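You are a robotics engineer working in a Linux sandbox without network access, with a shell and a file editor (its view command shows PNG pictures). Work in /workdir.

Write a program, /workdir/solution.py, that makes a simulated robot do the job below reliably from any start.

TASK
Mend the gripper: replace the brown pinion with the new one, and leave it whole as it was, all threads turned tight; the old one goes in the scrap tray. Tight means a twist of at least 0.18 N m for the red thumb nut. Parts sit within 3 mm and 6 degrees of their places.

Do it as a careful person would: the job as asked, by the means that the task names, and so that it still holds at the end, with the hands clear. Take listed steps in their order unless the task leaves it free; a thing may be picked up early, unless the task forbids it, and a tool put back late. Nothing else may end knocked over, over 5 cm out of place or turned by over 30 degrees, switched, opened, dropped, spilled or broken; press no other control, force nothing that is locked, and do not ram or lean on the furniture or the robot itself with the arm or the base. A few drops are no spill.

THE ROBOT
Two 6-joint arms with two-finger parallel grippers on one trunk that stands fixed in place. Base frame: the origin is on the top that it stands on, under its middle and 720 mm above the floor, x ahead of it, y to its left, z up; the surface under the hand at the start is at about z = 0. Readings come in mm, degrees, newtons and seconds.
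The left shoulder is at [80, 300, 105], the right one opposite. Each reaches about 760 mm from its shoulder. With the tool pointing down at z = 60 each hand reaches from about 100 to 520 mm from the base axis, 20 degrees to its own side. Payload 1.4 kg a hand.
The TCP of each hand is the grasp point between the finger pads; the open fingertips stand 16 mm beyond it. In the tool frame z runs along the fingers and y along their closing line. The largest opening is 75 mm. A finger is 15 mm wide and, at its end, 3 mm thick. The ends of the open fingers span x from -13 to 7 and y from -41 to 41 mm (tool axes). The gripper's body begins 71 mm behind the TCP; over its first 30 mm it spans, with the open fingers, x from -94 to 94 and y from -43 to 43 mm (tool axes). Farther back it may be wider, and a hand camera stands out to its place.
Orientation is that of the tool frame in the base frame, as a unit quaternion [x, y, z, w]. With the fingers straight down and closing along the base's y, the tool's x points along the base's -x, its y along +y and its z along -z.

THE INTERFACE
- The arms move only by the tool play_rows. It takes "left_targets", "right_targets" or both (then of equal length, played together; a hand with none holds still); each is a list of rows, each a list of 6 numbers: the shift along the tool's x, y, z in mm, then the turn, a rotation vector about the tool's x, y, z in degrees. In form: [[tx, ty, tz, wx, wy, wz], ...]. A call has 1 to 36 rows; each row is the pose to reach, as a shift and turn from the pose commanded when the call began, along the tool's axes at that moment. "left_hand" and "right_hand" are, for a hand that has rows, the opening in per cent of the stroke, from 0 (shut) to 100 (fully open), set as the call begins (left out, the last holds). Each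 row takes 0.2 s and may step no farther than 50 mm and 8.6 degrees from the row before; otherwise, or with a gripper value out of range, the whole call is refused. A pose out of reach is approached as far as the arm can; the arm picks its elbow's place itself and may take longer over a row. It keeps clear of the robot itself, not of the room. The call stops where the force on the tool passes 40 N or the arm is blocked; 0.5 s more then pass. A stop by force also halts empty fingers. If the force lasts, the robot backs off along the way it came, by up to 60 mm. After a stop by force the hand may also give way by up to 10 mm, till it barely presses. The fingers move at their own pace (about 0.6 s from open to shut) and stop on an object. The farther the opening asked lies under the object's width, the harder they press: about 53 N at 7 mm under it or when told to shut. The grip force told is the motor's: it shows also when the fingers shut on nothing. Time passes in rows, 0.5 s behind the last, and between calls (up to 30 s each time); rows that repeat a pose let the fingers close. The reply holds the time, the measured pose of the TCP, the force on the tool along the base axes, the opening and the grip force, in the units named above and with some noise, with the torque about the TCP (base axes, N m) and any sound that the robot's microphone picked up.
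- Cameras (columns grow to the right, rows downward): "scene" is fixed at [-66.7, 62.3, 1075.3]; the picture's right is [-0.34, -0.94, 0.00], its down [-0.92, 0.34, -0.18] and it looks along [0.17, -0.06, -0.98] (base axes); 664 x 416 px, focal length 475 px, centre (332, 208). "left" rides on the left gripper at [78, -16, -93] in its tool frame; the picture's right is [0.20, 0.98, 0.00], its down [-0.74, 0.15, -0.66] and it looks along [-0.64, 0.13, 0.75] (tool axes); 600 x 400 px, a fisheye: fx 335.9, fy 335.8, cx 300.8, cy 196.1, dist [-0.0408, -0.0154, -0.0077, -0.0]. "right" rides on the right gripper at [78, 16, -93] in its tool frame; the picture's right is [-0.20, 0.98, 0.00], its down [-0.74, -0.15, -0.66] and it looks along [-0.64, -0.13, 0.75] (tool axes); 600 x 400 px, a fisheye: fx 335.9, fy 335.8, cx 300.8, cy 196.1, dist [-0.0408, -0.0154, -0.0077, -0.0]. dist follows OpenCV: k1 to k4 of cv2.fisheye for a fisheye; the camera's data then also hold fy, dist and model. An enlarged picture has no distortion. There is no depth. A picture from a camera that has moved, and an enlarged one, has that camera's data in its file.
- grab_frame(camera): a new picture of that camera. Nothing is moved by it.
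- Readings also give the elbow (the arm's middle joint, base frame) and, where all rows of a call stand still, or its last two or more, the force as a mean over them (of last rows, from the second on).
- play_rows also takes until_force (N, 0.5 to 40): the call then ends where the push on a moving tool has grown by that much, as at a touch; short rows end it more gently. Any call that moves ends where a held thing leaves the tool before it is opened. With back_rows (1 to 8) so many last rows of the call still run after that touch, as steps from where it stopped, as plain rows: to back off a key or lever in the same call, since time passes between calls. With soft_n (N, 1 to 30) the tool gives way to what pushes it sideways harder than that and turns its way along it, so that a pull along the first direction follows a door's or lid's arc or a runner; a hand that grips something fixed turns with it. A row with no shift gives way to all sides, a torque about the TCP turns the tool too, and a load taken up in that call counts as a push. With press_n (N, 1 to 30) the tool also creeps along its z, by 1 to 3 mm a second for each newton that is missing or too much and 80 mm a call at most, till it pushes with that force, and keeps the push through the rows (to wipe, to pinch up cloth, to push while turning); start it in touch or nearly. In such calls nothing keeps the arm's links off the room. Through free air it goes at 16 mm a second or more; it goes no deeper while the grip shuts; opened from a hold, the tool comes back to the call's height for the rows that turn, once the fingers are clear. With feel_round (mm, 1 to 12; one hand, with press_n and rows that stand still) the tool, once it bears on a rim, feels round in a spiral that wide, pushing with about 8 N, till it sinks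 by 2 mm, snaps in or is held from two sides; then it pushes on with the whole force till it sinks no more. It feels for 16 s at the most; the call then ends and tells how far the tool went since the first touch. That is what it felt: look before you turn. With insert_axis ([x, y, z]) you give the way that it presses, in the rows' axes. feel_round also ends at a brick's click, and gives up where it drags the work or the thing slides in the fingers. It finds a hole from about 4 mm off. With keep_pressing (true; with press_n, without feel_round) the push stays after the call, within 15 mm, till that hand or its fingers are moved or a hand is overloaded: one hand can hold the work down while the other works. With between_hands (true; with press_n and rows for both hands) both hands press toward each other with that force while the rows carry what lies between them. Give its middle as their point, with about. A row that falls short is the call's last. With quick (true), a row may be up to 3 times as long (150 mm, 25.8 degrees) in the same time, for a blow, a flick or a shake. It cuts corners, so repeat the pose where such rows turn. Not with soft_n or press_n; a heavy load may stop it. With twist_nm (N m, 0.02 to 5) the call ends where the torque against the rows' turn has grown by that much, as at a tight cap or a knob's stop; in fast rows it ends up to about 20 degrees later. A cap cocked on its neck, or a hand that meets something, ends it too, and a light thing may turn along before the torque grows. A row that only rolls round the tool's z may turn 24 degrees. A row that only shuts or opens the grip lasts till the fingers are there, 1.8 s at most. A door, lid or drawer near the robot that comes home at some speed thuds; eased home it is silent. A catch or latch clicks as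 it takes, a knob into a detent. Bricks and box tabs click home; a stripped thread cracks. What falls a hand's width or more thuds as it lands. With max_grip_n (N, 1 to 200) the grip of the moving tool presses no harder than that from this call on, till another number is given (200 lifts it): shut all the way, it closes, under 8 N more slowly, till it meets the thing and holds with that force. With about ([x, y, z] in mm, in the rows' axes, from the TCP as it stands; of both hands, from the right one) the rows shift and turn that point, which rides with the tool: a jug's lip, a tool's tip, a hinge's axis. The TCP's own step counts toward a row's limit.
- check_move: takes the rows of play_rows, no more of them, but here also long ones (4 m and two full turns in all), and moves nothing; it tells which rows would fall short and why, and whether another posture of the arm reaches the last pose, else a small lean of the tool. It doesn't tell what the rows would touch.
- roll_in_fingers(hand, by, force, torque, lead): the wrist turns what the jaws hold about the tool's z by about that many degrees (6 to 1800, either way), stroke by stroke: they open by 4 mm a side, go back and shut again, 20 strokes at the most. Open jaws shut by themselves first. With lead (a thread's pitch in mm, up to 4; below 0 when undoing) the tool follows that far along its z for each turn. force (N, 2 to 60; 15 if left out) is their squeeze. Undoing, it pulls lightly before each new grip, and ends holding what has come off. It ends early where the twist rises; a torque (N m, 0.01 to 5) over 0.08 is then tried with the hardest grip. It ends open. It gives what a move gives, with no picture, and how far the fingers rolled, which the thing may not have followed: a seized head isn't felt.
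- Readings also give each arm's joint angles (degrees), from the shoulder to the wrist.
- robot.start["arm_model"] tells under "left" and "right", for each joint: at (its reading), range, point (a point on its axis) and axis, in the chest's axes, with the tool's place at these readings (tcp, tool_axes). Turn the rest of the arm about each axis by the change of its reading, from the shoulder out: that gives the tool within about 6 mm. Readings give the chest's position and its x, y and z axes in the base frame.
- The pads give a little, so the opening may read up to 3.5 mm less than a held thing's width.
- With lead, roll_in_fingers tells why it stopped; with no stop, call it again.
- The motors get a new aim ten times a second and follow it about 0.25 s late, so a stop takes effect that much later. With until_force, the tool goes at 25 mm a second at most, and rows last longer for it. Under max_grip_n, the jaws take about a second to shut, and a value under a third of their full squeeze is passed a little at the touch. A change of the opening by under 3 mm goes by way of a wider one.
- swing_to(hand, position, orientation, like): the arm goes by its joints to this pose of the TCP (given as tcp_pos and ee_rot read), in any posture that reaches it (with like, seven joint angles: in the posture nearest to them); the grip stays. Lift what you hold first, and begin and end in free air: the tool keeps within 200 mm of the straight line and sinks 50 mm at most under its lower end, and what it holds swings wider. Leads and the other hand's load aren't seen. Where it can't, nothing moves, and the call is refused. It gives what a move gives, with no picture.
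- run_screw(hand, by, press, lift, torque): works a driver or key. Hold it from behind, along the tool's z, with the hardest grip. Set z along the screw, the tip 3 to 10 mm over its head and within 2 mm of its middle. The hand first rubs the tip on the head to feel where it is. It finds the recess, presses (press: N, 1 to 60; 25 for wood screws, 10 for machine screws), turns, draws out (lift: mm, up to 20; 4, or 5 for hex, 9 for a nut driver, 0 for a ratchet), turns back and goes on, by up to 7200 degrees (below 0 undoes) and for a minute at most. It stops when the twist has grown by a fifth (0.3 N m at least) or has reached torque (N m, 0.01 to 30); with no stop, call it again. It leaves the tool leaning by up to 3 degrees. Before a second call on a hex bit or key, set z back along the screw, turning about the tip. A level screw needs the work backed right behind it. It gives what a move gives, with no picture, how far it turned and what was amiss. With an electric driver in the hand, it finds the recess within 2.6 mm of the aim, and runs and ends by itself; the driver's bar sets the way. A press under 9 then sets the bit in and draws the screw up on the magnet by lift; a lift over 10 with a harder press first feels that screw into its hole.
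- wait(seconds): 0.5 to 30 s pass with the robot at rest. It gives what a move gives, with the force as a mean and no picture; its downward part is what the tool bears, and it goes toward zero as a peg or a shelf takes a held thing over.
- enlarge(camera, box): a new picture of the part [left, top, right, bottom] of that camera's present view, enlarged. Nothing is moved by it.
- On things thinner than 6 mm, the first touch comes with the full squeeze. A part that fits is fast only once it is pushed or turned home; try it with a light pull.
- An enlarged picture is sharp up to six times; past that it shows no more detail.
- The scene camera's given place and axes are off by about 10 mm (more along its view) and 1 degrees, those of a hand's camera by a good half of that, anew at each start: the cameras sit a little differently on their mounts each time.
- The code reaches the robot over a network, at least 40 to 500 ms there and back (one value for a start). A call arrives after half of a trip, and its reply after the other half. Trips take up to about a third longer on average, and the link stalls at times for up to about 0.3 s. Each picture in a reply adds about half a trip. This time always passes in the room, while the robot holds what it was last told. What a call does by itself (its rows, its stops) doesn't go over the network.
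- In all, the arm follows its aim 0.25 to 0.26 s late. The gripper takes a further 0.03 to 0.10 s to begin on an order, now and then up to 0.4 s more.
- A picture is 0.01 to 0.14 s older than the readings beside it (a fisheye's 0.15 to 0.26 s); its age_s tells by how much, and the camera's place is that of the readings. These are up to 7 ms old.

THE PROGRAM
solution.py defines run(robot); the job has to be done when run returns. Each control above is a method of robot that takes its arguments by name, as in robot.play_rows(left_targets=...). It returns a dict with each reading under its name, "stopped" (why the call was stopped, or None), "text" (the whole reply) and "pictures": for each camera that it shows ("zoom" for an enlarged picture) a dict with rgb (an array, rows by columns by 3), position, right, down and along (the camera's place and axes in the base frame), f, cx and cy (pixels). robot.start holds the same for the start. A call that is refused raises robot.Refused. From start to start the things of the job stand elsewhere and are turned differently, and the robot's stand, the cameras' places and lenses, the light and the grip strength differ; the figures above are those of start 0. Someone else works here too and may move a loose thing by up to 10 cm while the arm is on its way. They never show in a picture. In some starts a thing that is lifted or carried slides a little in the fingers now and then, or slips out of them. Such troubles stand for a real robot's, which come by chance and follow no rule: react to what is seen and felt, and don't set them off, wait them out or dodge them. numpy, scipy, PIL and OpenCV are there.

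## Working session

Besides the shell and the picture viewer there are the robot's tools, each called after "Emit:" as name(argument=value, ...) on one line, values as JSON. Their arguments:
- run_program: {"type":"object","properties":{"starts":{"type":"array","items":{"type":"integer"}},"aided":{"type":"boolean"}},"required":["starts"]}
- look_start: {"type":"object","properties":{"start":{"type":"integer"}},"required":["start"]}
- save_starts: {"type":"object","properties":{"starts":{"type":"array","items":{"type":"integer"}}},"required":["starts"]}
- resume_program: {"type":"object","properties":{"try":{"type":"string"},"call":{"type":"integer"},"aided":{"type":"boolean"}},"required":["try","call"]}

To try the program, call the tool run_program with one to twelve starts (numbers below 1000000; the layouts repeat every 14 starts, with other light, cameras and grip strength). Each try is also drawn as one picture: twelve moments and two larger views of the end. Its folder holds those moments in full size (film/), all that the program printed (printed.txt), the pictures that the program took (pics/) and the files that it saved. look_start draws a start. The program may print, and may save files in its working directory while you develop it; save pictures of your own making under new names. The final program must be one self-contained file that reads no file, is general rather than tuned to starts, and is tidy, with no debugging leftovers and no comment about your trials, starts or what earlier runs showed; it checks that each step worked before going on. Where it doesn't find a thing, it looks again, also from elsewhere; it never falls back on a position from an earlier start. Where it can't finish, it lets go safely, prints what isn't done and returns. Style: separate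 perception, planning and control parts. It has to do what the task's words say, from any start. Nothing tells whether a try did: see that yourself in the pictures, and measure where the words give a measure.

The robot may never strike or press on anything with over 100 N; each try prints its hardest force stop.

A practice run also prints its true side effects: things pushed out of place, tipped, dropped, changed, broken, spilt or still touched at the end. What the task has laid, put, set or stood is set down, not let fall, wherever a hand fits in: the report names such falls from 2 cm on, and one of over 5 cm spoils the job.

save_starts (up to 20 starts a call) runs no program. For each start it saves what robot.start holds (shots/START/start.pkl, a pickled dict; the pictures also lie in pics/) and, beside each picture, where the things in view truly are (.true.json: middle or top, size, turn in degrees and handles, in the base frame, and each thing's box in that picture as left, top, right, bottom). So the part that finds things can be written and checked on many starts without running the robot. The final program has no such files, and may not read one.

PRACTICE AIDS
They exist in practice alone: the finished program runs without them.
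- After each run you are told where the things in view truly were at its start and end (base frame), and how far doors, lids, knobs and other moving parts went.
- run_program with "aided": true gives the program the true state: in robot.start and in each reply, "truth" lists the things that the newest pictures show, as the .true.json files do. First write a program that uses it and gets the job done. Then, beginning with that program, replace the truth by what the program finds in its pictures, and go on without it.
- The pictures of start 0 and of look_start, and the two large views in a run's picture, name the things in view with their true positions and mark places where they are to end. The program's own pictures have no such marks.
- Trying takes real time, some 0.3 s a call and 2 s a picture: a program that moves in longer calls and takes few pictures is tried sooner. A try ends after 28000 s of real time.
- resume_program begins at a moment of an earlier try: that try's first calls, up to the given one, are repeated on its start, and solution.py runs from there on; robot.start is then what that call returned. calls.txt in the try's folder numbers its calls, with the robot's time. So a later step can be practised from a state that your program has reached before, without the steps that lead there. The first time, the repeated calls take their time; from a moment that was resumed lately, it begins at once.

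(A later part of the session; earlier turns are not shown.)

```bash
cd /workdir && cat src/e_finding.py src/f_arm.py
```

```text
from d_kinematics import *  # DEV
from harness import note  # DEV


# =============================================================================
# Perception: what stands where on the bench
# =============================================================================

# Bounds of log(red / green) and of log(blue / green), and the least brightness.
COLOURS = {"bench": (-0.7, -0.14, 0.07, 0.45, 42), "red": (0.65, 9, -9, 9, 25), "yellow": (0.05, 0.5, -9, -0.95, 40),
           "brown": (0.2, 0.55, -0.95, -0.4, 25), "white": (-0.14, 0.2, -0.3, 0.08, 105)}


def colour_mask(view, colour):
    red, green, blue = cv2.split(cv2.GaussianBlur(view.rgb.astype(np.float32), (0, 0), 0.8) + 4)
    warm, cool = np.log(red / green), np.log(blue / green)
    least_warm, most_warm, least_cool, most_cool, least_light = COLOURS[colour]
    return ((warm > least_warm) & (warm < most_warm) & (cool > least_cool) & (cool < most_cool)
            & (red + green + blue > 3 * least_light))


def bench_seen(view, camera, points):
    """Which of these points of the bench's plane show as bare bench."""
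    seen = apply(inverse(camera), points)
    pixels = view.project(seen)
    columns, rows = np.clip(np.round(pixels).astype(int), 0, view.size - 1).T
    mask, light = colour_mask(view, "bench"), view.rgb.mean(2)
    if mask.any():
        mask &= light > 0.45 * np.median(light[mask])
    return mask[rows, columns] & view.contains(pixels) & (seen[:, 2] > 0)


def patches(view, camera, colour, height, size):
    """Level poses, long side along x, of the patches of a colour that have about this size at this height."""
    mask = cv2.morphologyEx(colour_mask(view, colour).astype(np.uint8), cv2.MORPH_CLOSE, np.ones((3, 3), np.uint8))
    found = []
    for outline in cv2.findContours(mask, cv2.RETR_EXTERNAL, cv2.CHAIN_APPROX_NONE)[0]:
        rays = view.rays(outline[:, 0]) @ camera[:3, :3].T
        if len(rays) < 16 or rays[:, 2].max() > -0.3:
            continue
        points = camera[:2, 3] + rays[:, :2] * (height - camera[2, 3]) / rays[:, 2:]
        (x, y), sides, angle = cv2.minAreaRect(points.astype(np.float32))
        shares = np.sort(sides)[::-1] / size
        if shares.min() > 0.65 and shares.max() < 1.6:
            found.append(flat(x, y, 0, angle + 90 * (sides[1] > sides[0])))
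    return found


def guesses_by_colour(view, camera, kind):
    """Where things of a kind may stand, each with the turns that are worth trying."""
    turns = {TRAY: (-6, 0, 6), NUT: (0, 15, 30), JAW: range(0, 360, 10)}.get(kind, range(0, 90, 10))
    middle = flat(*-(kind.shape.corners.max(0) + kind.shape.corners.min(0))[:2] / 2)
    found = patches(view, camera, kind.colour, kind.face, kind.size)
    if kind is JAW:
        return [(patch @ flat(yaw=turn) @ middle, range(-40, 41, 10)) for patch in found for turn in range(0, 360, 90)]
    return [(patch, turns) for patch in found]


def guesses_by_nuts(view, camera):
    """Where the whole gripper may stand, from pairs of red nuts."""
    spots = [patch[:2, 3] for patch in patches(view, camera, NUT.colour, COVER_TOP + NUT.face, NUT.size)]
    return [(flat(*(a + b) / 2, 0, np.degrees(np.arctan2(*(a - b)[::-1]))), (-4, 0, 4))
            for i, a in enumerate(spots) for b in spots[:i] if abs(np.linalg.norm(a - b) - 2 * STUD_X) < 22]


def guesses_nearby(view, camera, shape, last, screen):
    """Where a thing that has no colour of its own may have been pushed to."""
    found = search_shape(view, shape, inverse(camera) @ levelled(last), screen, 120, range(-90, 90, 9), most=3)
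    return [(levelled(camera @ placed), (-4, 0, 4)) for placed in found]


def identify(view, kind, shape, placed, screen, span, turns, spread):
    """Locate a shape; of a pinion's teeth, tell which way the square hole lies."""
    fit = locate_shape(view, shape, placed, screen, span, turns, spread)
    if kind in (OLD_PINION, NEW_PINION):
        turned = [fit_shape(view, shape, fit.placed @ flat(yaw=turn), screen, spread, reaches=(3, 2, 2))
                  for turn in (-30, 0, 30)]
        fit = max(turned, key=lambda other: other.score)
    return fit


class Sight:
    """A whole picture of a hand's camera, with the joint readings that place it."""

    def __init__(self, view, calibration, joints, play, opening):
        self.view, self.calibration, self.joints, self.play, self.opening = view, calibration, joints, play, opening

    @property
    def camera(self):
        return self.calibration.tool(self.joints, self.play) @ self.calibration.mount()

    @property
    def screen(self):
        return hand_shape(self.opening).placed(inverse(self.calibration.mount()))


class Thing:
    """A thing of the job and what is known of it. A part has a seat in the gripper's frame."""

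    def __init__(self, name, kind, seat=None, seated=True):
        self.name, self.kind, self.seat = name, kind, seat
        self.fitted = seat if seated else None      # in the gripper's frame, while it is in there
        self.in_hand = None                         # in the tool frame, while it is held
        self.pose = None                            # in the base frame, while it stands by itself
        self.done = False

    @property
    def shape(self):
        return self.kind.shape


class Site:
    """The things of the job, and a map of what the hand has to keep clear of."""

    CELL, ORIGIN, CELLS = 5.0, np.array([-400.0, -1000.0]), (260, 400)
    STEEPEST = 1.9      # whatever isn't known may rise this steeply from the edge of the bare bench

    def __init__(self):
        self.body, self.tray = Thing("gripper", BODY), Thing("scrap tray", TRAY)
        self.old = Thing("brown pinion", OLD_PINION, flat(z=FLOOR))
        self.new = Thing("new pinion", NEW_PINION, flat(z=FLOOR), seated=False)
        self.jaws = [Thing("jaw", JAW, flat(0, 0, FLOOR, yaw)) for yaw in (0, 180)]
        self.cover = Thing("cover", COVER, flat(z=COVER_FOOT))
        self.nuts = [Thing("thumb nut", NUT, flat(x, 0, COVER_TOP)) for x in (STUD_X, -STUD_X)]
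        self.parts = [self.old, self.new, *self.jaws, self.cover, *self.nuts]
        self.bare = np.zeros(self.CELLS, bool)
        self.grid = np.stack(np.indices(self.CELLS), -1) * self.CELL + self.ORIGIN

    @property
    def held(self):
        return next((part for part in self.parts if part.in_hand is not None), None)

    def assembly(self, without=None):
        """The body and the parts that are in it, as one shape."""
        return sum((part.shape.placed(part.fitted) for part in self.parts
                    if part.fitted is not None and part is not without), self.body.shape)

    def shape_of(self, thing):
        return self.assembly() if thing is self.body else thing.shape

    def pose_of(self, thing):
        return thing.pose if thing.fitted is None else self.body.pose @ thing.fitted

    def standing(self, without=None):
        """The shapes, in the base frame, of all that stands on the bench."""
        return [(self.assembly(without) if thing is self.body else thing.shape).placed(thing.pose)
                for thing in (self.body, self.tray, *self.parts) if thing.pose is not None and thing is not without]

    def cells(self, points):
        index = np.round((np.asarray(points)[..., :2] - self.ORIGIN) / self.CELL).astype(int)
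        return tuple(np.moveaxis(np.clip(index, 0, np.array(self.CELLS) - 1), -1, 0))

    def _cover(self, layer, points, value):
        hull = cv2.convexHull(np.stack(self.cells(points)[::-1], 1).astype(np.int32))
        np.maximum(layer, cv2.fillConvexPoly(np.zeros_like(layer), hull, value), out=layer)

    def map_bench(self, sights):
        """Mark as bare what the sights show so, and the ground under the known things."""
        points = at_height(self.grid.reshape(-1, 2), 0)
        bare = np.zeros(self.CELLS, np.uint8)
        for shape in self.standing():
            self._cover(bare, shape.corners, 1)
        bare = cv2.dilate(bare, np.ones((5, 5), np.uint8))
        for sight in sights:
            camera = sight.camera
            near = np.linalg.norm(points - camera[:3, 3], axis=1) < 2 * camera[2, 3]
            seen = (bench_seen(sight.view, camera, points) & near).reshape(self.CELLS).astype(np.uint8)
            bare |= cv2.morphologyEx(seen, cv2.MORPH_OPEN, np.ones((3, 3), np.uint8))
        self.bare = cv2.morphologyEx(bare, cv2.MORPH_CLOSE, np.ones((3, 3), np.uint8)) > 0

    def surrounded(self, shape, placed):
        """The share of bare bench round a thing; a drawing on the leaflet has little."""
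        half = np.abs(shape.corners[:, :2]).max(0) + 20
        ring = circle(1, count=48)
        ring = half * ring / np.abs(ring).max(1, keepdims=True)
        return float(self.bare[self.cells(apply(placed, at_height(ring, 0)))].mean())

    def spot(self, thing, sights):
        """Where the sights show a thing most surely, or None."""
        shape = self.shape_of(thing)
        twins = [self.pose_of(part) for part in self.parts if part.kind is thing.kind and part is not thing
                 and (part.pose is not None or part.fitted is not None)]
        best, most = None, 0.5
        for sight in sights:
            view, camera, screen = sight.view, sight.camera, sight.screen
            if thing.kind.colour:
                guesses = guesses_by_colour(view, camera, thing.kind)
            elif thing.pose is None:
                guesses = guesses_by_nuts(view, camera)
            else:
                guesses = guesses_nearby(view, camera, shape, thing.pose, screen)
            for guess, turns in guesses:
                ground = self.surrounded(shape, guess)
                if ground < 0.55 or any(distance(guess, twin) < 22 for twin in twins):
                    continue
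                placed = inverse(camera) @ guess
                fit = identify(view, thing.kind, shape, placed, screen, 8, turns, (10, 10, 10, 3, 3, 8))
                shown = fit.count / max(len(visible_edges(view, shape, fit.placed)[0]), 15)
                merit = fit.score * min(ground / 0.8, shown / 0.8, 1) * view.contains(view.project(fit.placed[:3, 3]))
                note('   spot', thing.name, '%.2f s%.2f n%d g%.2f' % (merit, fit.score, fit.count, ground), (camera @ fit.placed)[:3, 3])  # DEV
                if merit > most:
                    best, most = levelled(camera @ fit.placed), merit
        return best

    def heights(self, without=None):
        """How high each cell of the bench may be built up."""
        inward = cv2.distanceTransform((~self.bare).astype(np.uint8), cv2.DIST_L2, 5) * self.CELL
        layer = np.minimum(self.STEEPEST * inward, 270).astype(np.float32)
        for shape in self.standing(without):
            top = shape.corners[:, 2].max()
            for level in np.unique(np.minimum(np.ceil(shape.corners[:, 2] / 8) * 8, top)):
                self._cover(layer, shape.corners[shape.corners[:, 2] > level - 8], float(level))
        return layer
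from e_finding import *  # DEV


# =============================================================================
# Control: moving one soft arm
# =============================================================================

class Setback(Exception):
    """A step did not work."""


class OutOfReach(Setback):
    """The hand can't get at a thing in any of the ways tried."""


class Arm:
    """Moves one arm to true poses, making up for the friction that holds each joint short of its aim."""

    FULL_OPENING = 75.0
    STIFFNESS = np.radians([80, 80, 80, 10, 10, 10])    # N m for each degree between a joint and its aim
    SCATTER = 0.15      # degrees by which a joint's resting place varies

    def __init__(self, robot, side):
        self.robot, self.side = robot, side
        self.chain = Chain(robot.start, side)
        self.calibration = Calibration(self.chain, side)
        self.lens = View(robot.start["pictures"][side])
        self.joints, self.play = self.chain.rest.copy(), 0.0
        self._read(robot.start)
        self.aim = self.joints.copy()
        self.friction = np.array([0.25, 0.5, 0.55, 0.4, 0.35, 0.42])
        self.doubt = np.tile(np.diag([0.4, 0.08]) ** 2, (6, 1, 1))    # per joint: of aim and friction

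    # ---- readings

    def _set_joints(self, joints):
        self.play = float(np.clip(self.play + (joints[0] - self.joints[0]) / 0.16, -1, 1))
        self.joints = joints

    def _read(self, reply):
        self.reply = reply
        self.opening = reply[self.side + "_gripper_width"]
        joints = np.array(reply[self.side + "_joint angles"])[self.chain.used]
        read = pose(reply[self.side + "_tcp_pos"], Rotation.from_quat(reply[self.side + "_ee_rot"]).as_rotvec(True))
        weight = np.array([12.0, 12, 12, 20, 20, 20])
        jacobian = self.chain.jacobian(joints) * weight[:, None]
        error = difference(read, self.chain.forward(joints)) * weight
        self._set_joints(joints + np.linalg.solve(jacobian.T @ jacobian + 900 * np.eye(6), jacobian.T @ error))

    @property
    def tool(self):
        return self.calibration.tool(self.joints, self.play)

    @property
    def camera(self):
        return self.tool @ self.calibration.mount()

    @property
    def force(self):
        return np.array(self.reply.get(self.side + "_mean force", self.reply[self.side + "_force"]))

    @property
    def twist(self):
        """The torque against a clockwise turn of the hand, less the last joint's friction."""
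        return self.reply[self.side + "_ft_torque"][2] - self.friction[5] * self.STIFFNESS[5]

    def snap(self, points=None):
        """A picture from the hand's camera: whole, or enlarged round the given points."""
        if points is None:
            picture = self.robot.grab_frame(camera=self.side)["pictures"][self.side]
        else:
            pixels = self.lens.project(apply(inverse(self.camera), points))
            low = np.clip(pixels.min(0) - 6, 0, FISHEYE_SIZE - 40)
            high = np.clip(pixels.max(0) + 6, low + 40, FISHEYE_SIZE)
            picture = self.robot.enlarge(camera=self.side, box=[int(v) for v in (*low, *high)])["pictures"]["zoom"]
        view = View(picture)
        joints = self.chain.solve(view.given @ inverse(CAMERA_MOUNT[self.side]), self.joints)
        if joints is not None:
            self._set_joints(joints)
        return view

    # ---- single calls

    def joints_for(self, target, near=None):
        return self.chain.solve(target, near, self.calibration.tool)

    def can_follow(self, path):
        """How many of these joint readings the robot would reach, one after the other."""
        start = inverse(self.chain.forward(self.aim))
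        rows = [six(start @ self.chain.forward(joints)).tolist() for joints in path[:36]]
        verdict = self.robot.check_move(**{self.side + "_targets": rows}).get(self.side + " hand would fall short")
        return int(re.search(r"\d+", verdict)[0]) - 1 if verdict else len(path)

    def _rows_for(self, aims, pace):
        """Rows that lead through the aims, with more put in where a step would be too long."""
        start, rows, last = inverse(self.chain.forward(self.aim)), [], self.aim
        for aim in aims:
            step = difference(self.chain.forward(aim), self.chain.forward(last)) / pace
            count = int(max(np.linalg.norm(step[:3]) / 45, np.linalg.norm(step[3:]) / 8)) + 1
            rows += [six(start @ self.chain.forward(last + (aim - last) * (i + 1) / count)) for i in range(count)]
            last = aim
        return np.array(rows).tolist()

    def play_aims(self, aims, opening=None, free=True, **options):
        """Play the joint aims as rows; free says that the hand touches nothing."""
        arguments = {self.side + "_targets": self._rows_for(aims, 3 if options.get("quick") else 1), **options}
        if opening is not None:
            arguments[self.side + "_hand"] = float(np.clip(100 * opening / self.FULL_OPENING, 0, 100))
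        before = self.joints
        self._read(self.robot.play_rows(**arguments))
        if self.reply["stopped"] or "approached as far as" in self.reply["text"]:
            self.aim = self.joints.copy()
            self.doubt[:, 0, 0], self.doubt[:, 0, 1], self.doubt[:, 1, 0] = 1.0, 0.0, 0.0
            raise Setback(f"the arm stopped ({self.reply['stopped'] or 'out of reach'})")
        self.aim = np.array(aims[-1], float)
        self.doubt[:, 0, 0] += 0.02 ** 2 + (0.003 * np.abs(self.joints - before).max()) ** 2
        if free:
            self._learn_friction(self.joints - before)

    def _learn_friction(self, moved):
        """A joint that has turned rests short of its aim by its friction, which tells of both."""
        for i in np.flatnonzero(np.abs(moved) > 0.15):
            slope = np.array([1.0, -np.sign(moved[i])])
            gain = self.doubt[i] @ slope / (slope @ self.doubt[i] @ slope + self.SCATTER ** 2)
            surprise = self.joints[i] - slope @ (self.aim[i], self.friction[i])
            self.aim[i] += gain[0] * surprise
            self.friction[i] += gain[1] * surprise
            self.doubt[i] -= np.outer(gain, slope @ self.doubt[i])

    def grip(self, opening, force=40):
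        """Set the opening with the arm at rest; force limits the squeeze."""
        self.play_aims([self.aim] * 2, opening, free=False, max_grip_n=force)

    # ---- moves

    def _lead(self, path):
        """Aims that draw the joints along a path, each ahead of its joint by the friction."""
        aims, lead, last = [], self.aim - self.joints, self.joints
        for joints in path:
            step = joints - last
            lead = lead + (self.friction * np.sign(step) - lead) * np.clip(np.abs(step) / 0.08, 0, 1)
            aims.append(joints + lead)
            last = joints
        return aims

    def follow(self, path, opening=None, free=True, **options):
        """Go along a path of joint readings, one row each."""
        for first in range(0, len(path), 24):
            aims = self._lead(path[first:first + 24])
            self.play_aims(aims + aims[-1:], opening, free, **options)
            opening = None

    def line(self, target, step=25.0):
        """Joint readings along the straight line to the target."""
        start, path, joints = self.tool, [], self.joints
        change = six(inverse(start) @ target)
        count = int(np.ceil(max(np.linalg.norm(change[:3]) / step, np.linalg.norm(change[3:]) / 6.5, 1)))
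        for i in range(1, count + 1):
            joints = self.joints_for(start @ unsix(change * i / count), joints)
            if not self.chain.within_limits(joints, 1.2):
                raise Setback("a pose was out of reach")
            path.append(joints)
        return path

    def move(self, target, step=25.0, **options):
        self.follow(self.line(target, step), **options)

    def swing(self, goal, **options):
        """Go to joint readings, all joints together."""
        shares = np.linspace(0, 1, 13)
        poses = [self.chain.forward(self.joints + (goal - self.joints) * share) for share in shares]
        steps = np.array([difference(a, b) for a, b in zip(poses, poses[1:])])
        count = int(np.ceil(12 * max(np.linalg.norm(steps[:, :3], axis=1).max() / 32,
                                     np.linalg.norm(steps[:, 3:], axis=1).max() / 6.5, 0.05)))
        self.follow([self.joints + (goal - self.joints) * (i + 1) / count for i in range(count)], **options)

    def settle(self, target, point=(0, 0, 0), across=0.4, height=0.8, turn=0.6, tries=8):
        """Nudge few joints at a time till a point of the tool is within these bounds of the target."""
        scale = 1 / np.array([across, across, height, turn, turn, turn])
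        for attempt in range(tries + 1):
            error = difference(target, self.tool, point) * scale
            if max(np.linalg.norm(error[:2]), abs(error[2]), np.linalg.norm(error[3:])) < 1:
                return True
            if attempt == tries:
                return False
            step = self._best_nudge(self.chain.jacobian(self.joints, point) * scale[:, None], error)
            slack = np.zeros(6)
            slack[0] = 0.16 * (np.sign(step[0]) - self.play) * (step[0] != 0)
            lead = np.sign(step) * np.maximum(self.friction - 0.08, np.sign(step) * (self.aim - self.joints))
            self.play_aims([self.joints + step + slack + lead] * 2)

    def _best_nudge(self, jacobian, error):
        """The joint steps that promise the least error, given that every joint that turns adds scatter."""
        best, least = np.zeros(6), np.inf
        for choice in range(1, 64):
            turning = np.array([choice >> i & 1 for i in range(6)], bool)
            part = jacobian[:, turning]
            step = np.linalg.solve(part.T @ part + 0.2 * np.eye(turning.sum()), part.T @ error)
            cost = ((error - part @ step) ** 2).sum() + 0.07 ** 2 * (part ** 2).sum() + 0.2 * step @ step
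            if cost < least:
                best, least = np.zeros(6), cost
                best[turning] = step
        return best

    def lean_on(self, joints, force, point):
        """What to add to the aims so that the hand exerts a force (N) along a line through a point."""
        jacobian = self.chain.jacobian(joints, apply(inverse(self.calibration.tool(joints)), point))
        return np.degrees(jacobian[:3].T @ force) / 1000 / self.STIFFNESS

    def relax(self):
        """Bring the aims back onto the joints, so that none of them creeps."""
        self.play_aims([self.joints.copy()], free=False)
```

```bash
cd /workdir && cat src/g_planning.py src/h_looking.py
```

```text
from f_arm import *  # DEV


# =============================================================================
# Planning: ways, grips and places to put things
# =============================================================================

def between(stops, step):
    """Joint readings from stop to stop, no joint turning by more than step at a time."""
    path = []
    for first, second in zip(stops, stops[1:]):
        count = int(np.abs(second - first).max() / step) + 1
        path += [first + (second - first) * (i + 1) / count for i in range(count)]
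    return path


class Planner:
    MARGIN = 12.0           # kept free round obstacles
    COMFORT = (175, 320)    # distances from the arm's foot at which the hand is free to turn

    def __init__(self, arm, site):
        self.arm, self.chain, self.site = arm, arm.chain, site

    def heights(self, without=None):
        """The site's heights with the camera's pole and the arms' feet."""
        layer = self.site.heights(without)
        for centre, radius, height in (((0, 0), 50, 400), (self.chain.foot * (1, -1), 65, 400), (self.chain.foot, 70, 5)):
            inside = np.linalg.norm(self.site.grid - centre, axis=2) < radius
            layer[inside] = np.maximum(layer[inside], height)
        return layer

    def obstacles(self, without=None):
        cells = 2 * int(self.MARGIN / self.site.CELL) + 1
        return cv2.dilate(self.heights(without), cv2.getStructuringElement(cv2.MORPH_ELLIPSE, (cells, cells)))

    def clearance(self, layer, tool, points):
        """How far the lowest of these points of the tool stays above the obstacles."""
        placed = apply(tool, points)
        ground = layer[self.site.cells(placed)]
        return float((placed[:, 2] - ground).min(where=ground > 0, initial=100))

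    def raised(self, tool, height, radius=np.inf):
        """Joint readings for the tool at another height, drawn in to a radius, leaning out as little as it must."""
        outward = self.chain.outward(tool[:3, 3])
        position = np.r_[self.chain.foot, height] + outward * min(self.chain.radius(tool[:3, 3]), radius)
        for lean in range(0, 70, 5):
            target = pose(position, lean * np.cross(outward, (0, 0, 1))) @ pose(-tool[:3, 3]) @ tool
            joints = self.arm.joints_for(target)
            if self.chain.within_limits(joints, 3):
                return joints
        return None

    def hover(self, tool, gap):
        """Joint readings for the tool backed off along its own axis."""
        backed = tool @ flat(z=-gap)
        return self.raised(backed, backed[2, 3])

    def route(self, goal, opening):
        """Joint readings to pass on the way to the goal's, by the lowest way that is clear."""
        arm, held = self.arm, self.site.held
        layer, points = self.obstacles(), hand_points(opening)
        if held:
            points = np.vstack([points, apply(held.in_hand, held.shape.outline())])
        ends = arm.tool, arm.calibration.tool(goal)
        wanted = min(10, *(self.clearance(layer, end, points) - 1 for end in ends))
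        floor = min(end[2, 3] for end in ends)
        best, most = [goal], -np.inf
        for height in floor + np.array([0, 15, 30, 50, 75, 100, 130, 170]):
            up, down = (self.raised(end, height) if end[2, 3] < height - 1 else None for end in ends)
            for radius in (np.inf, 240, 180):
                drawn = [self.raised(end, max(height, end[2, 3]), radius) for end in ends
                         if self.chain.radius(end[:3, 3]) > radius]
                stops = [joints for joints in (up, *drawn, down, goal) if joints is not None]
                tools = [arm.calibration.tool(joints) for joints in between([arm.joints] + stops, 3)]
                room = min(self.clearance(layer, tool, points) for tool in tools)
                if min(apply(tool, points)[:, 2].min() for tool in tools) < min(apply(end, points)[:, 2].min() for end in ends) / 2:
                    continue
                if room >= wanted:
                    return stops
                if room > most + 1:
                    best, most = stops, room
        note('   route: best room %.0f wanted %.0f' % (most, wanted))  # DEV
        return best

    def reachable(self, tool, gap, opening):
        """Whether the robot gets there from the hover, with some room to spare toward its own foot."""
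        arm = self.arm
        joints, hover = arm.joints_for(tool), self.hover(tool, gap)
        nearer = arm.joints_for(pose(-5 * self.chain.outward(tool[:3, 3])) @ tool, joints)
        if hover is None or nearer is None:
            return False
        path = between([arm.joints, *self.route(hover, opening), joints, nearer], 22)
        return arm.can_follow(path) == len(path)

    def choose(self, options, opening, gap, without=None):
        """Of (cost, tool pose, label) options, the label of the best that the hand can take, or None."""
        layer, points, ranked = self.obstacles(without), hand_points(opening), []
        for cost, tool, label in options:
            joints = self.arm.joints_for(tool)
            if self.chain.within_limits(joints, 4):
                crowding = max(5 - self.clearance(layer, tool, points[points[:, 2] < -30]), 0)
                ranked.append((cost + crowding + (abs(joints[5]) / 60) ** 2, tool, label))
        ranked.sort(key=lambda option: option[0])
        return next((label for _, tool, label in ranked[:40] if self.reachable(tool, gap, opening)), None)

    def parking(self, part, grip, avoid=()):
        """A level pose for the part on bare bench near the gripper, where this grip on it is easy."""
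        site, opening = self.site, part.kind.width + 16
        layer, points, outline = self.obstacles(part), hand_points(opening), part.shape.outline(30)
        room = cv2.distanceTransform((self.heights(part) == 0).astype(np.uint8), cv2.DIST_L2, 5) * site.CELL
        spots = site.grid[::3, ::3].reshape(-1, 2)
        radii = np.linalg.norm(spots - self.chain.foot, axis=1)
        spots = spots[(radii > self.COMFORT[0]) & (radii < self.COMFORT[1]) & (room[site.cells(spots)] > 25)]
        options = []
        for spot in spots:
            bearing = self.chain.bearing(spot)
            if abs(bearing) > 115 or any(np.linalg.norm(spot - other[:2, 3]) < 60 for other in avoid):
                continue
            for turn in (0, 40, -40, 80, -80):
                place = flat(*spot, 0, bearing + turn - heading_of(grip))
                cost = (distance(place, site.body.pose) + 0.25 * abs(turn)
                        + 6 * max(50 - room[site.cells(apply(place, outline))].min(), 0)
                        + 10 * max(15 - self.clearance(layer, place @ grip, points), 0))
                options.append((cost, place))
        options.sort(key=lambda option: option[0])
        for cost, place in options[:200:4]:
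            if self.chain.within_limits(self.arm.joints_for(place @ grip), 6) and self.reachable(place @ grip, 35, opening):
                note('   parking', part.name, place[:2, 3], 'yaw %.0f cost %.0f' % (yaw_of(place), cost))  # DEV
                return place
        raise Setback(f"there is no room to put the {part.name} down")

    def sweep_of(self, axis, height):
        """The headings between which the hand, now over a nut, can turn round it at that height."""
        arm = self.arm
        bearing = self.chain.bearing(axis)
        start = bearing + wrap(heading_of(arm.tool) - bearing)
        x, y, _ = axis - 4 * self.chain.outward(axis)
        ends = []
        for way in (-1, 1):
            path, joints = [], arm.joints
            for heading in start + way * np.arange(0, 250, 8):
                joints = arm.joints_for(hand_at(x, y, height, heading), joints)
                if not self.chain.within_limits(joints, 6):
                    break
                path.append(joints)
            ends.append(start + way * 8 * max(arm.can_follow(path) - 1 if path else 0, 0))
        return ends

    def better_place(self):
        """Where to shift the gripper, at most 40 mm, if a nut is too near the arm's foot or too far; else None."""
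        body = self.site.body.pose

        def awkwardness(placed):
            radii = [self.chain.radius((placed @ nut.seat)[:3, 3]) for nut in self.site.nuts]
            return max(145 - min(radii), max(radii) - 380, 0)

        if awkwardness(body) < 8:
            return None
        room = cv2.distanceTransform((self.heights(self.site.body) == 0).astype(np.uint8), cv2.DIST_L2, 5)
        outline = self.site.body.shape.outline(30)
        places = [flat(x, y) @ body for radius in range(10, 41, 5) for x, y in circle(radius)]
        return min(places, key=lambda place: 3 * awkwardness(place) + distance(place, body)
                   + 4 * max(15 - self.site.CELL * room[self.site.cells(apply(place, outline))].min(), 0))
from g_planning import *  # DEV
from harness import trace  # DEV


# =============================================================================
# Control: looking with the hand's camera
# =============================================================================

class Eye:
    """Takes the pictures and keeps the site up to date with what they show."""

    GOOD = 0.52     # the least score of a shape that is truly there

    def __init__(self, arm, site):
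        self.arm, self.site = arm, site

    def whole(self):
        arm = self.arm
        return Sight(arm.snap(), arm.calibration, arm.joints, arm.play, arm.opening)

    def sweep(self, stance=(-30, 100, 84, 62, 90), bearings=(0, 35, -35, -70, -105, -140)):
        """Look down on the bench from high up, all round the arm's foot."""
        arm, sights = self.arm, []
        for bearing in bearings:
            arm.swing(np.array([bearing, *stance], float))
            sights.append(self.whole())
            trace(self, sights[-1].view, 'sweep', sight=sights[-1])  # DEV
        return sights

    def screen(self, without=None):
        """All that may hide a thing, in the camera's frame."""
        arm, held = self.arm, self.site.held
        shape = hand_shape(arm.opening)
        if held not in (None, without):
            shape = shape + held.shape.placed(held.in_hand)
        shape = shape.placed(arm.tool)
        for other in self.site.standing(without):
            if np.linalg.norm(other.corners.mean(0)[:2] - arm.tool[:2, 3]) < 160:
                shape = shape + other
        return shape.placed(inverse(arm.camera))

    def check_fingers(self):
        """Learn where the camera sits on the hand."""
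        arm = self.arm
        for opening, shifts in ((arm.FULL_OPENING, (-8, 0, 8)), (26, (0,))):
            arm.grip(opening)
            fingers = finger_shape(arm.opening)
            view = arm.snap(apply(arm.tool, fingers.corners[fingers.corners[:, 2] > -30] * (1, 1.2, 1) + (8, 0, 0)))
            placed = inverse(arm.calibration.mount())
            fit = max((fit_shape(view, fingers, placed @ flat(x, y), spread=(9, 9, 9, 0.7, 0.7, 0.7),
                                 reaches=(30, 20, 14, 10, 7, 5, 3, 2, 2)) for x in shifts for y in shifts),
                      key=lambda fit: fit.score)
            trace(self, view, 'fingers', [(fingers, fit)])  # DEV
            if fit.score < self.GOOD:
                raise Setback("the fingers don't show clearly")
            arm.calibration.learn_fingers(fit)

    def close_look(self, thing, span=14.0, again=False):
        """Measure a thing that stands on the bench about where it is thought to; False if it isn't there."""
        arm, shape = self.arm, self.site.shape_of(thing)
        corners = apply(thing.pose, shape.corners)
        self.view = view = arm.snap(np.vstack([corners + (x, y, 0) for x, y in circle(span, count=4)]))
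        screen = self.screen(thing)
        turns = (0, 15, 30) if thing.kind is NUT else (-10, -5, 0, 5, 10)
        fit = identify(view, thing.kind, shape, inverse(arm.camera) @ thing.pose, screen, span, turns, (8, 8, 5, 2, 2, 8))
        trace(self, view, 'close ' + thing.name, [(shape, fit)], thing.pose)  # DEV
        if fit.score < self.GOOD or fit.count < 30:
            return False
        level = levelled(arm.camera @ fit.placed)
        if thing.kind is not TRAY:
            level = arm.calibration.learn_thing(arm.joints, arm.play, fit, 1 if thing is self.site.body else 5, again)
        fit = fit_shape(view, shape, fit.placed, screen, (5, 5, 1, 0.3, 0.3, 5), inverse(arm.camera) @ level, (2, 2))
        thing.pose = arm.camera @ fit.placed
        return True

    def measure_fitted(self, part, span=3.0, spread=(2, 2, 3, 2, 2, 8)):
        """Measure, in the last picture, how a part sits in the gripper; False if it isn't there."""
        camera = self.arm.camera
        body = inverse(camera) @ self.site.body.pose
        turns = (-15, 0, 15) if part.kind is NUT else (0,)
        fits = [locate_shape(self.view, part.shape, body @ flat(z=rise) @ part.fitted, self.screen(part), span, turns, spread)
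                for rise in ((-1.5, 0, 1.5) if part.kind is NUT else (0,))]
        fit = max(fits, key=lambda fit: fit.score)
        trace(self, self.view, 'fitted ' + part.name, [(part.shape, fit)], self.site.body.pose @ part.seat)  # DEV
        if fit.score < self.GOOD:
            return False
        part.fitted = inverse(body) @ fit.placed
        return True

    def measure_held(self, part, fresh=True, span=5.0):
        """Measure how a part sits in the fingers; False if it doesn't show there."""
        arm = self.arm
        if fresh:
            self.view = arm.snap(apply(arm.tool @ part.in_hand, part.shape.corners * 1.2))
        mount = arm.calibration.mount()
        screen = hand_shape(arm.opening + 1).placed(inverse(mount))
        turns = (-15, 0, 15) if part.kind is NUT else (-5, 0, 5)
        fit = locate_shape(self.view, part.shape, inverse(mount) @ part.in_hand, screen, span, turns, (3, 3, 3, 3, 3, 6))
        trace(self, self.view, 'held ' + part.name, [(part.shape, fit)], arm.tool @ part.in_hand)  # DEV
        if fit.score < self.GOOD:
            return False
        part.in_hand = mount @ fit.placed
        return True

    def track_body(self, without=None, fresh=True):
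        """Bring the gripper's pose up to date from what shows of it; False if that isn't where it was."""
        arm, body, shape = self.arm, self.site.body, self.site.assembly(without)
        if fresh:
            points = apply(body.pose, shape.corners[shape.corners[:, 2] > 20])
            held = self.site.held
            self.view = arm.snap(np.vstack([points, apply(arm.tool @ held.in_hand, held.shape.corners)]) if held else points)
        screen = self.screen(body)
        if without is not None and without.fitted is not None:
            screen = screen + without.shape.placed(inverse(arm.camera) @ body.pose @ without.fitted)
        fit = locate_shape(self.view, shape, inverse(arm.camera) @ body.pose, screen, 4, (-2, 0, 2), (2, 2, 1, 0.4, 0.4, 2))
        trace(self, self.view, 'track', [(shape, fit)], body.pose)  # DEV
        if fit.score < self.GOOD - 0.07 or fit.count < 40:
            return False
        body.pose = arm.camera @ fit.placed
        return True
```

```bash
cd /workdir && cat src/i_handling.py src/j_screwing.py
```

```text
from h_looking import *  # DEV


# =============================================================================
# Control: picking, placing and fitting
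# =============================================================================

class Handler:
    """What one hand can do with the parts."""

    HOVER = 35.0
    NUDGES = ((0, 0), (0, 0), (0.7, 0), (-0.7, 0), (0, 0.7), (0, -0.7))

    def __init__(self, arm, site):
        self.arm, self.site = arm, site
        self.eye, self.planner = Eye(arm, site), Planner(arm, site)

    def travel(self, goal, opening=None):
        """Go over all obstacles to these joint readings."""
        if goal is None:
            raise Setback("a pose was out of reach")
        for stop in self.planner.route(goal, max(self.arm.opening, opening or 0)):
            self.arm.swing(stop, opening=opening)
            opening = None

    def rise(self, height, step=8.0):
        """Go straight up to this height, as far as the wrist allows without leaning."""
        tool = self.arm.tool
        for lift in np.arange(height - tool[2, 3], 0, -5):
            if self.chain_allows(pose((0, 0, lift)) @ tool):
                return self.arm.move(pose((0, 0, lift)) @ tool, step, free=False)

    def chain_allows(self, tool):
        return self.arm.chain.within_limits(self.arm.joints_for(tool, self.arm.joints), 2.5)

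    def go_aloft(self):
        """Leave for the height from which the bench is surveyed."""
        joints = self.arm.joints
        self.travel(self.planner.raised(self.arm.tool, 230, 190))
        return joints

    def search(self, thing):
        """Find a thing that isn't where it was: from here, else from all round."""
        site = self.site
        found = site.spot(thing, [self.eye.whole()])
        for stance, bearings in (((-30, 100, 84, 62, 90), (35, 0, -35, -70, -105, -140)),
                                 ((-20, 95, 80, 118, -90), (-70, -35, 0, 35, 70, 95))):
            if found is None:
                self.go_aloft()
                found = site.spot(thing, self.eye.sweep(stance, bearings))
        if found is None:
            raise Setback(f"the {thing.name} is nowhere to be seen")
        thing.pose = found

    def approach(self, thing, plan, opening):
        """Hover over the tool pose that plan() gives on a thing, and see it from there; returns that pose."""
        for _ in range(5):
            grip, before = plan(), thing.pose
            self.travel(self.planner.hover(thing.pose @ grip, self.HOVER), opening)
            if not self.eye.close_look(thing):
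                self.search(thing)
            elif distance(before, thing.pose) < 10:
                if thing.kind is NUT:
                    thing.pose = thing.pose @ flat(yaw=-45 * round(wrap(yaw_of(thing.pose) - yaw_of(before)) / 45))
                if abs(wrap(yaw_of(thing.pose) - yaw_of(before))) < 24:
                    return grip
        raise Setback(f"the {thing.name} can't be pinned down")

    def grip_in_body(self, part):
        """The grip with which the hand can take a part out of the gripper, or put it in."""
        body = self.site.body.pose
        options = [(0.2 * rank * (part.kind is JAW), body @ part.seat @ grip, grip)
                   for rank, grip in enumerate(part.kind.grips)]
        grip = self.planner.choose(options, part.kind.width + 8, self.HOVER, self.site.body)
        if grip is None:
            raise Setback(f"the {part.name}'s seat is out of reach")
        return grip

    def close_on(self, part, tool):
        """From the hover, grip a part."""
        arm = self.arm
        arm.move(tool @ flat(z=-15), 10)
        arm.settle(tool @ flat(z=-15), across=0.9, height=2, turn=0.8, tries=3)
        arm.move(tool, 4, free=False)
        if abs(arm.tool[2, 3] - tool[2, 3]) > 0.9:
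            arm.settle(tool, across=1.2, height=0.9, turn=1, tries=2)
        note('   close_on', difference(tool, arm.tool))  # DEV
        arm.relax()
        arm.grip(0)
        if abs(arm.opening - part.kind.width) > 3:
            missed = arm.opening
            arm.grip(part.kind.width + 12)
            raise Setback(f"the fingers shut to {missed:.0f} mm on the {part.name}")

    def take(self, part):
        """The part now goes with the hand."""
        part.in_hand = inverse(self.arm.tool) @ self.site.pose_of(part)
        part.pose = part.fitted = None

    def check_held(self, part):
        if abs(self.arm.opening - part.kind.width) > 4 or not self.eye.measure_held(part):
            raise Setback(f"the {part.name} doesn't sit right in the fingers")

    def pull_out(self, part):
        """Lift a part out of the gripper."""
        site, arm = self.site, self.arm
        opening = part.kind.width + (8 if part is site.old else 13)
        grip = inverse(part.seat) @ self.approach(site.body, lambda: part.seat @ self.grip_in_body(part), opening)
        self.eye.measure_fitted(part)
        self.close_on(part, site.pose_of(part) @ grip)
        self.take(part)
        start = arm.tool
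        for lift in np.arange(5, part.kind.catches[0] + 9, 5):
            arm.move(pose((0, 0, lift)) @ start, 2.5, free=False)
        self.check_held(part)

    def pick_up(self, part, grips):
        """Lift a part off the bench, with the best of these (cost, grip) pairs; False if none serves."""
        opening, turns = min(part.kind.width + 18, 70), range(0, 360, part.kind.period)

        def plan():
            options = [(cost, part.pose @ flat(yaw=turn) @ grip, (turn, grip)) for cost, grip in grips for turn in turns]
            choice = self.planner.choose(options, opening, self.HOVER, part)
            if choice is None:
                raise OutOfReach(f"the {part.name} is out of reach")
            part.pose = part.pose @ flat(yaw=choice[0])
            return choice[1]

        grip = self.approach(part, plan, opening)
        self.close_on(part, part.pose @ grip)
        self.take(part)
        self.arm.move(self.arm.tool @ flat(z=-20), 6, free=False)
        self.check_held(part)

    def touch_down(self, tool):
        """From the hover, lower what is held till it bears; False if it meets something too early."""
        arm = self.arm
        arm.move(pose((0, 0, 12)) @ tool, 6)
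        arm.settle(pose((0, 0, 12)) @ tool, across=3, height=2, turn=0.7, tries=2)
        for height in (5, *np.arange(2, -13, -2)):
            arm.move(pose((0, 0, height)) @ tool, 2, free=False)
            bearing = arm.tool[2, 3] - tool[2, 3]
            if bearing - height > 2.4:
                note('   touch at %.1f' % bearing, arm.force)  # DEV
                return bearing < 6
        return False

    def let_go(self, part, margin):
        """Open the fingers by a margin and back off; the caller says where the part now is."""
        arm = self.arm
        arm.relax()
        arm.grip(min(arm.opening + margin, arm.FULL_OPENING))
        part.in_hand = None
        start = arm.tool
        for gap in (7, 18):
            arm.move(start @ flat(z=-gap), 4)
        arm.swing(self.planner.hover(start, self.HOVER))

    def put_down(self, part):
        """Stand the held part on a free spot of the bench."""
        refused = []
        while len(refused) < 3:
            place = self.planner.parking(part, inverse(part.in_hand), refused)
            tool = place @ inverse(part.in_hand)
            self.travel(self.planner.hover(tool, 22))
            if self.touch_down(tool):
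                part.pose = levelled(self.arm.tool @ part.in_hand)
                self.let_go(part, 14)
                if not self.eye.close_look(part):
                    self.search(part)
                return
            refused.append(place)
            self.rise(tool[2, 3] + 40)
        raise Setback(f"the {part.name} finds no footing")

    def scrap(self, part):
        """Lay the held part in the tray."""
        tray = self.site.tray

        def plan():
            options = [(0.3 * abs(lean) + 0.2 * abs(shift), flat(shift, 0, TRAY_FLOOR + 17) @ hand_at(0, 0, 0, yaw, lean))
                       for lean in (0, 10, -10, 20, 30) for shift in (0, 20, -20) for yaw in range(0, 360, 30)]
            grip = self.planner.choose([(cost, tray.pose @ grip, grip) for cost, grip in options], 44, self.HOVER + 15, tray)
            if grip is None:
                raise OutOfReach("the tray is out of reach")
            return pose((0, 0, 15)) @ grip

        grip = self.approach(tray, plan, None)
        self.check_held(part)
        tool = pose((0, 0, -15)) @ tray.pose @ grip
        tool[2, 3] += TRAY_FLOOR - apply(tool @ part.in_hand, part.shape.corners)[:, 2].min()
        if not self.touch_down(tool):
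            raise Setback("the tray's floor isn't where it should be")
        part.pose = flat(z=TRAY_FLOOR) @ levelled(self.arm.tool @ part.in_hand)
        self.let_go(part, 8)
        self.rise(70)

    def watch(self, part):
        """One picture of both the gripper and the part that is to go in."""
        seen = self.eye.track_body()
        if not self.eye.measure_held(part, fresh=False):
            raise Setback(f"the {part.name} doesn't sit right in the fingers")
        return seen

    def sink(self, tool):
        """Go down to the pose; whether the hand got there."""
        self.arm.move(tool, 1.2, free=False)
        note('   sink', difference(tool, self.arm.tool), self.arm.force)  # DEV
        return self.arm.tool[2, 3] - tool[2, 3]

    def lower_into(self, part, seat):
        """Bring the held part down onto its seat in the gripper, lining it up afresh over each catch."""
        arm, body, catches = self.arm, self.site.body, part.kind.catches

        def tool_at(height, nudge=(0, 0)):
            return body.pose @ flat(*nudge, height) @ seat @ inverse(part.in_hand)

        aside = (0, 62 * np.sign(CAMERA_MOUNT[arm.side][1, 3]) * -1, 0) if part.kind is COVER else (0, 0, 0)
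        self.approach(body, lambda: inverse(body.pose) @ tool_at(catches[0] + 18 - self.HOVER) @ pose(aside), None)
        self.check_held(part)
        arm.move(tool_at(catches[0] + 12))
        for catch in catches:
            foot = part.in_hand[:3, 3]
            for nudge in self.NUDGES:
                arm.move(tool_at(catch + 2), 3, free=catch == catches[0])
                self.watch(part)
                n = arm.robot.n  # DEV
                arm.settle(tool_at(catch + 1.5, nudge), foot, across=0.35, height=0.8, turn=0.45, tries=6)
                note('   settled', arm.robot.n - n, difference(tool_at(catch + 1.5, nudge), arm.tool, foot))  # DEV
                depth = min(catch, 3.5)
                if self.sink(tool_at(catch - depth - 1, nudge)) < 1 + depth / 2:
                    break
            else:
                raise Setback(f"the {part.name} doesn't go in")
        for height in np.arange(catches[-1] - 7, 0, -4):
            self.sink(tool_at(height))
        if self.sink(tool_at(-2)) > 3.2:
            raise Setback(f"the {part.name} sticks on its way down")

    def fit_in(self, part):
        """Put the held part in the gripper, let go and see that it sits right."""
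        site, seat = self.site, part.seat
        if part.kind is JAW:
            seat = seat @ flat(np.clip(-0.26 * wrap(yaw_of(site.new.fitted), 30), -0.5, 1))
        self.lower_into(part, seat)
        part.fitted = seat
        self.let_go(part, 7)
        if not (self.eye.track_body(part) and self.eye.measure_fitted(part)):
            raise Setback(f"the {part.name} doesn't show in its seat")
from i_handling import *  # DEV


# =============================================================================
# Control: the thumb nuts
# =============================================================================

class Screwer:
    """Turns a nut by strokes of the whole hand round the nut's axis."""

    THREAD = 6.0        # the nut is free this high over its seat; it rises by 1 mm a turn
    GRIP_HEIGHT = 39.4
    OPENING = 36.0
    PRESS = 24.0        # N, to keep the gripper from turning along
    TIGHT = 0.28        # N m

    def __init__(self, handler, nut):
        self.handler, self.nut = handler, nut
        self.arm, self.eye, self.site = handler.arm, handler.eye, handler.site
        self.low = self.high = None

    @property
    def axis(self):
        return (self.site.body.pose @ self.nut.seat)[:3, 3]

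    @property
    def heading(self):
        bearing = self.arm.chain.bearing(self.axis)
        return bearing + wrap(heading_of(self.arm.tool) - bearing)

    def tool_at(self, heading, rise):
        x, y, z = self.axis
        return hand_at(x, y, z + self.GRIP_HEIGHT + rise, heading)

    def measure(self):
        """How high the nut stands over its seat."""
        if not (self.eye.track_body(self.nut) and self.eye.measure_fitted(self.nut, spread=(0.5, 0.5, 3, 1, 1, 20))):
            raise Setback("the nut doesn't show on its stud")
        return self.nut.fitted[2, 3] - COVER_TOP

    def find_sweep(self):
        self.low, self.high = self.handler.planner.sweep_of(self.axis, self.axis[2] + self.GRIP_HEIGHT)
        note('   sweep', self.low, self.high, 'bearing %.0f' % self.arm.chain.bearing(self.axis))  # DEV
        if self.high - self.low < 40:
            raise Setback("the hand has no room to turn the nut")

    def surround(self):
        """Bring the open fingers down round the nut; returns how high it stands."""
        handler, nut = self.handler, self.nut
        handler.approach(self.site.body, lambda: nut.seat @ handler.grip_in_body(nut), self.OPENING + 6)
        rise = self.measure()
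        self.find_sweep()
        self.arm.move(self.tool_at(self.heading, rise + 12), 10)
        self.arm.move(self.tool_at(self.heading, rise), 4)
        return rise

    def turn_to(self, heading, rise, end_rise=None, **options):
        arm, start, path = self.arm, self.heading, []
        count = int(abs(heading - start) / 13) + 1
        for share in np.arange(1, count + 1) / count:
            height = rise if end_rise is None else rise + (end_rise - rise) * share
            path.append(arm.joints_for(self.tool_at(start + (heading - start) * share, height), (path or [arm.joints])[-1]))
        arm.follow(path, quick=True, **options)

    def take_hold(self, heading, rise, force=30):
        """Open, go round to a heading and grip the nut again."""
        arm = self.arm
        arm.relax()
        arm.grip(self.OPENING)
        self.turn_to(heading, rise)
        arm.grip(0, force)
        if abs(arm.opening - NUT.width) > 3:
            raise Setback("the fingers missed the nut")

    def stroke(self, angle, rise):
        """Turn the held nut anticlockwise by an angle; returns its new height."""
        end_rise = float(np.clip(rise + angle / 360, 0, self.THREAD))
        self.turn_to(self.heading + angle, rise, end_rise, free=False)
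        self.nut.fitted = flat(z=end_rise) @ self.nut.seat
        note('   stroke %.0f rise %.2f' % (angle, end_rise), difference(self.tool_at(self.heading, end_rise), self.arm.tool), 'w %.1f' % self.arm.opening, self.arm.reply[self.arm.side + '_ft_torque'], 't', self.arm.reply['time'])  # DEV
        return end_rise

    def run(self, angle, rise):
        """Turn the nut by an angle, stroke by stroke, and keep hold of it."""
        count = int(np.ceil(abs(angle) / (self.high - self.low)))
        middle = (self.low + self.high) / 2
        for _ in range(count):
            self.take_hold(middle - angle / count / 2, rise)
            rise = self.stroke(angle / count, rise)

    def look_between(self):
        """Open and see how high the nut stands."""
        self.arm.relax()
        self.arm.grip(self.OPENING + 6)
        return self.measure()

    def unscrew(self):
        """Run the nut off its stud and lift it."""
        arm, nut = self.arm, self.nut
        rise = self.surround()
        for _ in range(8):
            if rise < self.THREAD - 2:
                self.run(min(self.THREAD - 1.2 - rise, 2.45) * 360, rise)
            else:
                self.run((self.THREAD - rise) * 360 + 150, rise)
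                if self.comes_off():
                    return
            rise = self.look_between()
        raise Setback("the nut doesn't come off")

    def comes_off(self):
        """Lift the nut a little, and further only if the gripper stays behind."""
        arm, nut, body = self.arm, self.nut, self.site.body
        start, before = arm.tool, body.pose
        self.handler.take(nut)
        arm.move(pose((0, 0, 5)) @ start, 1.5, free=False)
        lifted = arm.tool[2, 3] - start[2, 3]
        stays = self.eye.track_body() and self.axis[2] - (before @ nut.seat)[2, 3] < 1.5
        note('   lifted %.1f' % lifted, stays)  # DEV
        if not stays or lifted < 2.5:
            arm.move(start, 1.5, free=False)
            body.pose, nut.fitted, nut.in_hand = before, flat(z=self.THREAD) @ nut.seat, None
            return False
        arm.move(pose((0, 0, 14)) @ start, 4)
        self.handler.check_held(nut)
        return True

    def start(self):
        """Set the held nut on its stud and turn it into the thread."""
        nut = self.nut
        turn = yaw_of(inverse(nut.seat) @ self.handler.grip_in_body(nut) @ nut.in_hand)
        self.handler.lower_into(nut, flat(z=self.THREAD) @ nut.seat @ flat(yaw=turn))
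        nut.fitted, nut.in_hand = flat(z=self.THREAD) @ nut.seat, None
        self.find_sweep()
        self.stroke(self.low - self.heading, self.THREAD - 0.5)
        self.screw_down(self.look_between())

    def screw_down(self, rise=None):
        """Run the nut down its stud and turn it tight."""
        rise = self.surround() if rise is None else rise
        for _ in range(8):
            if rise < 0.85:
                self.tighten(rise)
                return self.leave()
            self.run(-min(rise - 0.55, 2.45) * 360, rise)
            before, rise = rise, self.look_between()
            if rise > before - 0.12:
                raise Setback("the nut doesn't take the thread")
        raise Setback("the nut doesn't go down")

    def tighten(self, rise):
        """Turn step by step till the twist is reached, pressing the gripper onto the bench over its feet."""
        arm, body = self.arm, self.site.body
        foot = apply(body.pose, self.nut.seat[:3, 3] * (0.35, 1, 0))
        for _ in range(int(720 / (self.high - self.low)) + 1):
            self.take_hold(self.high, rise, 60)
            start, joints, heading, twists = arm.tool, arm.joints, self.heading, [0.0, 0.0]
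            turned = 0.0
            while heading - turned > self.low + 6:
                turned += 3 if max(twists[-2:]) > 0.1 else 7
                last, joints = joints, arm.joints_for(pose(start[:3, 3]) @ flat(yaw=-turned) @ pose(-start[:3, 3]) @ start, joints)
                lead = arm.friction * np.clip((joints - last) / 0.1, -1, 1)
                press = arm.lean_on(joints, np.array([0, 0, -self.PRESS]), foot)
                shares = (0.25, 0.5, 0.75, 1) if len(twists) == 2 else (1, 1)
                arm.play_aims([joints + lead + press * share for share in shares], free=False)
                twists.append(arm.twist)
                note('   tighten %.0f twist %.2f j6 lead %.2f' % (turned, twists[-1], arm.aim[5] - arm.joints[5]), arm.force, [t['yaw'] for t in arm.robot.truth if t['name'] in ('gripper body', 'red thumb nut')])  # DEV
                if np.mean(twists[-2:]) >= self.TIGHT or (len(twists) > 14 and min(twists[-13:]) > 0.15):
                    self.ease_off()
                    self.nut.done = True
                    return
            self.ease_off()
            rise = max(rise - turned / 360, 0)
        raise Setback("the nut doesn't get tight")

    def ease_off(self):
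        arm = self.arm
        arm.play_aims([arm.aim + (arm.joints - arm.aim) * share for share in (0.3, 0.6, 0.85, 1)], free=False)

    def leave(self):
        arm = self.arm
        arm.relax()
        arm.grip(self.OPENING + 6)
        self.handler.rise(self.axis[2] + self.GRIP_HEIGHT + 25, 5)
        if self.measure() > 0.8:
            self.nut.done = False
            raise Setback("the nut got tight before it was down")
```

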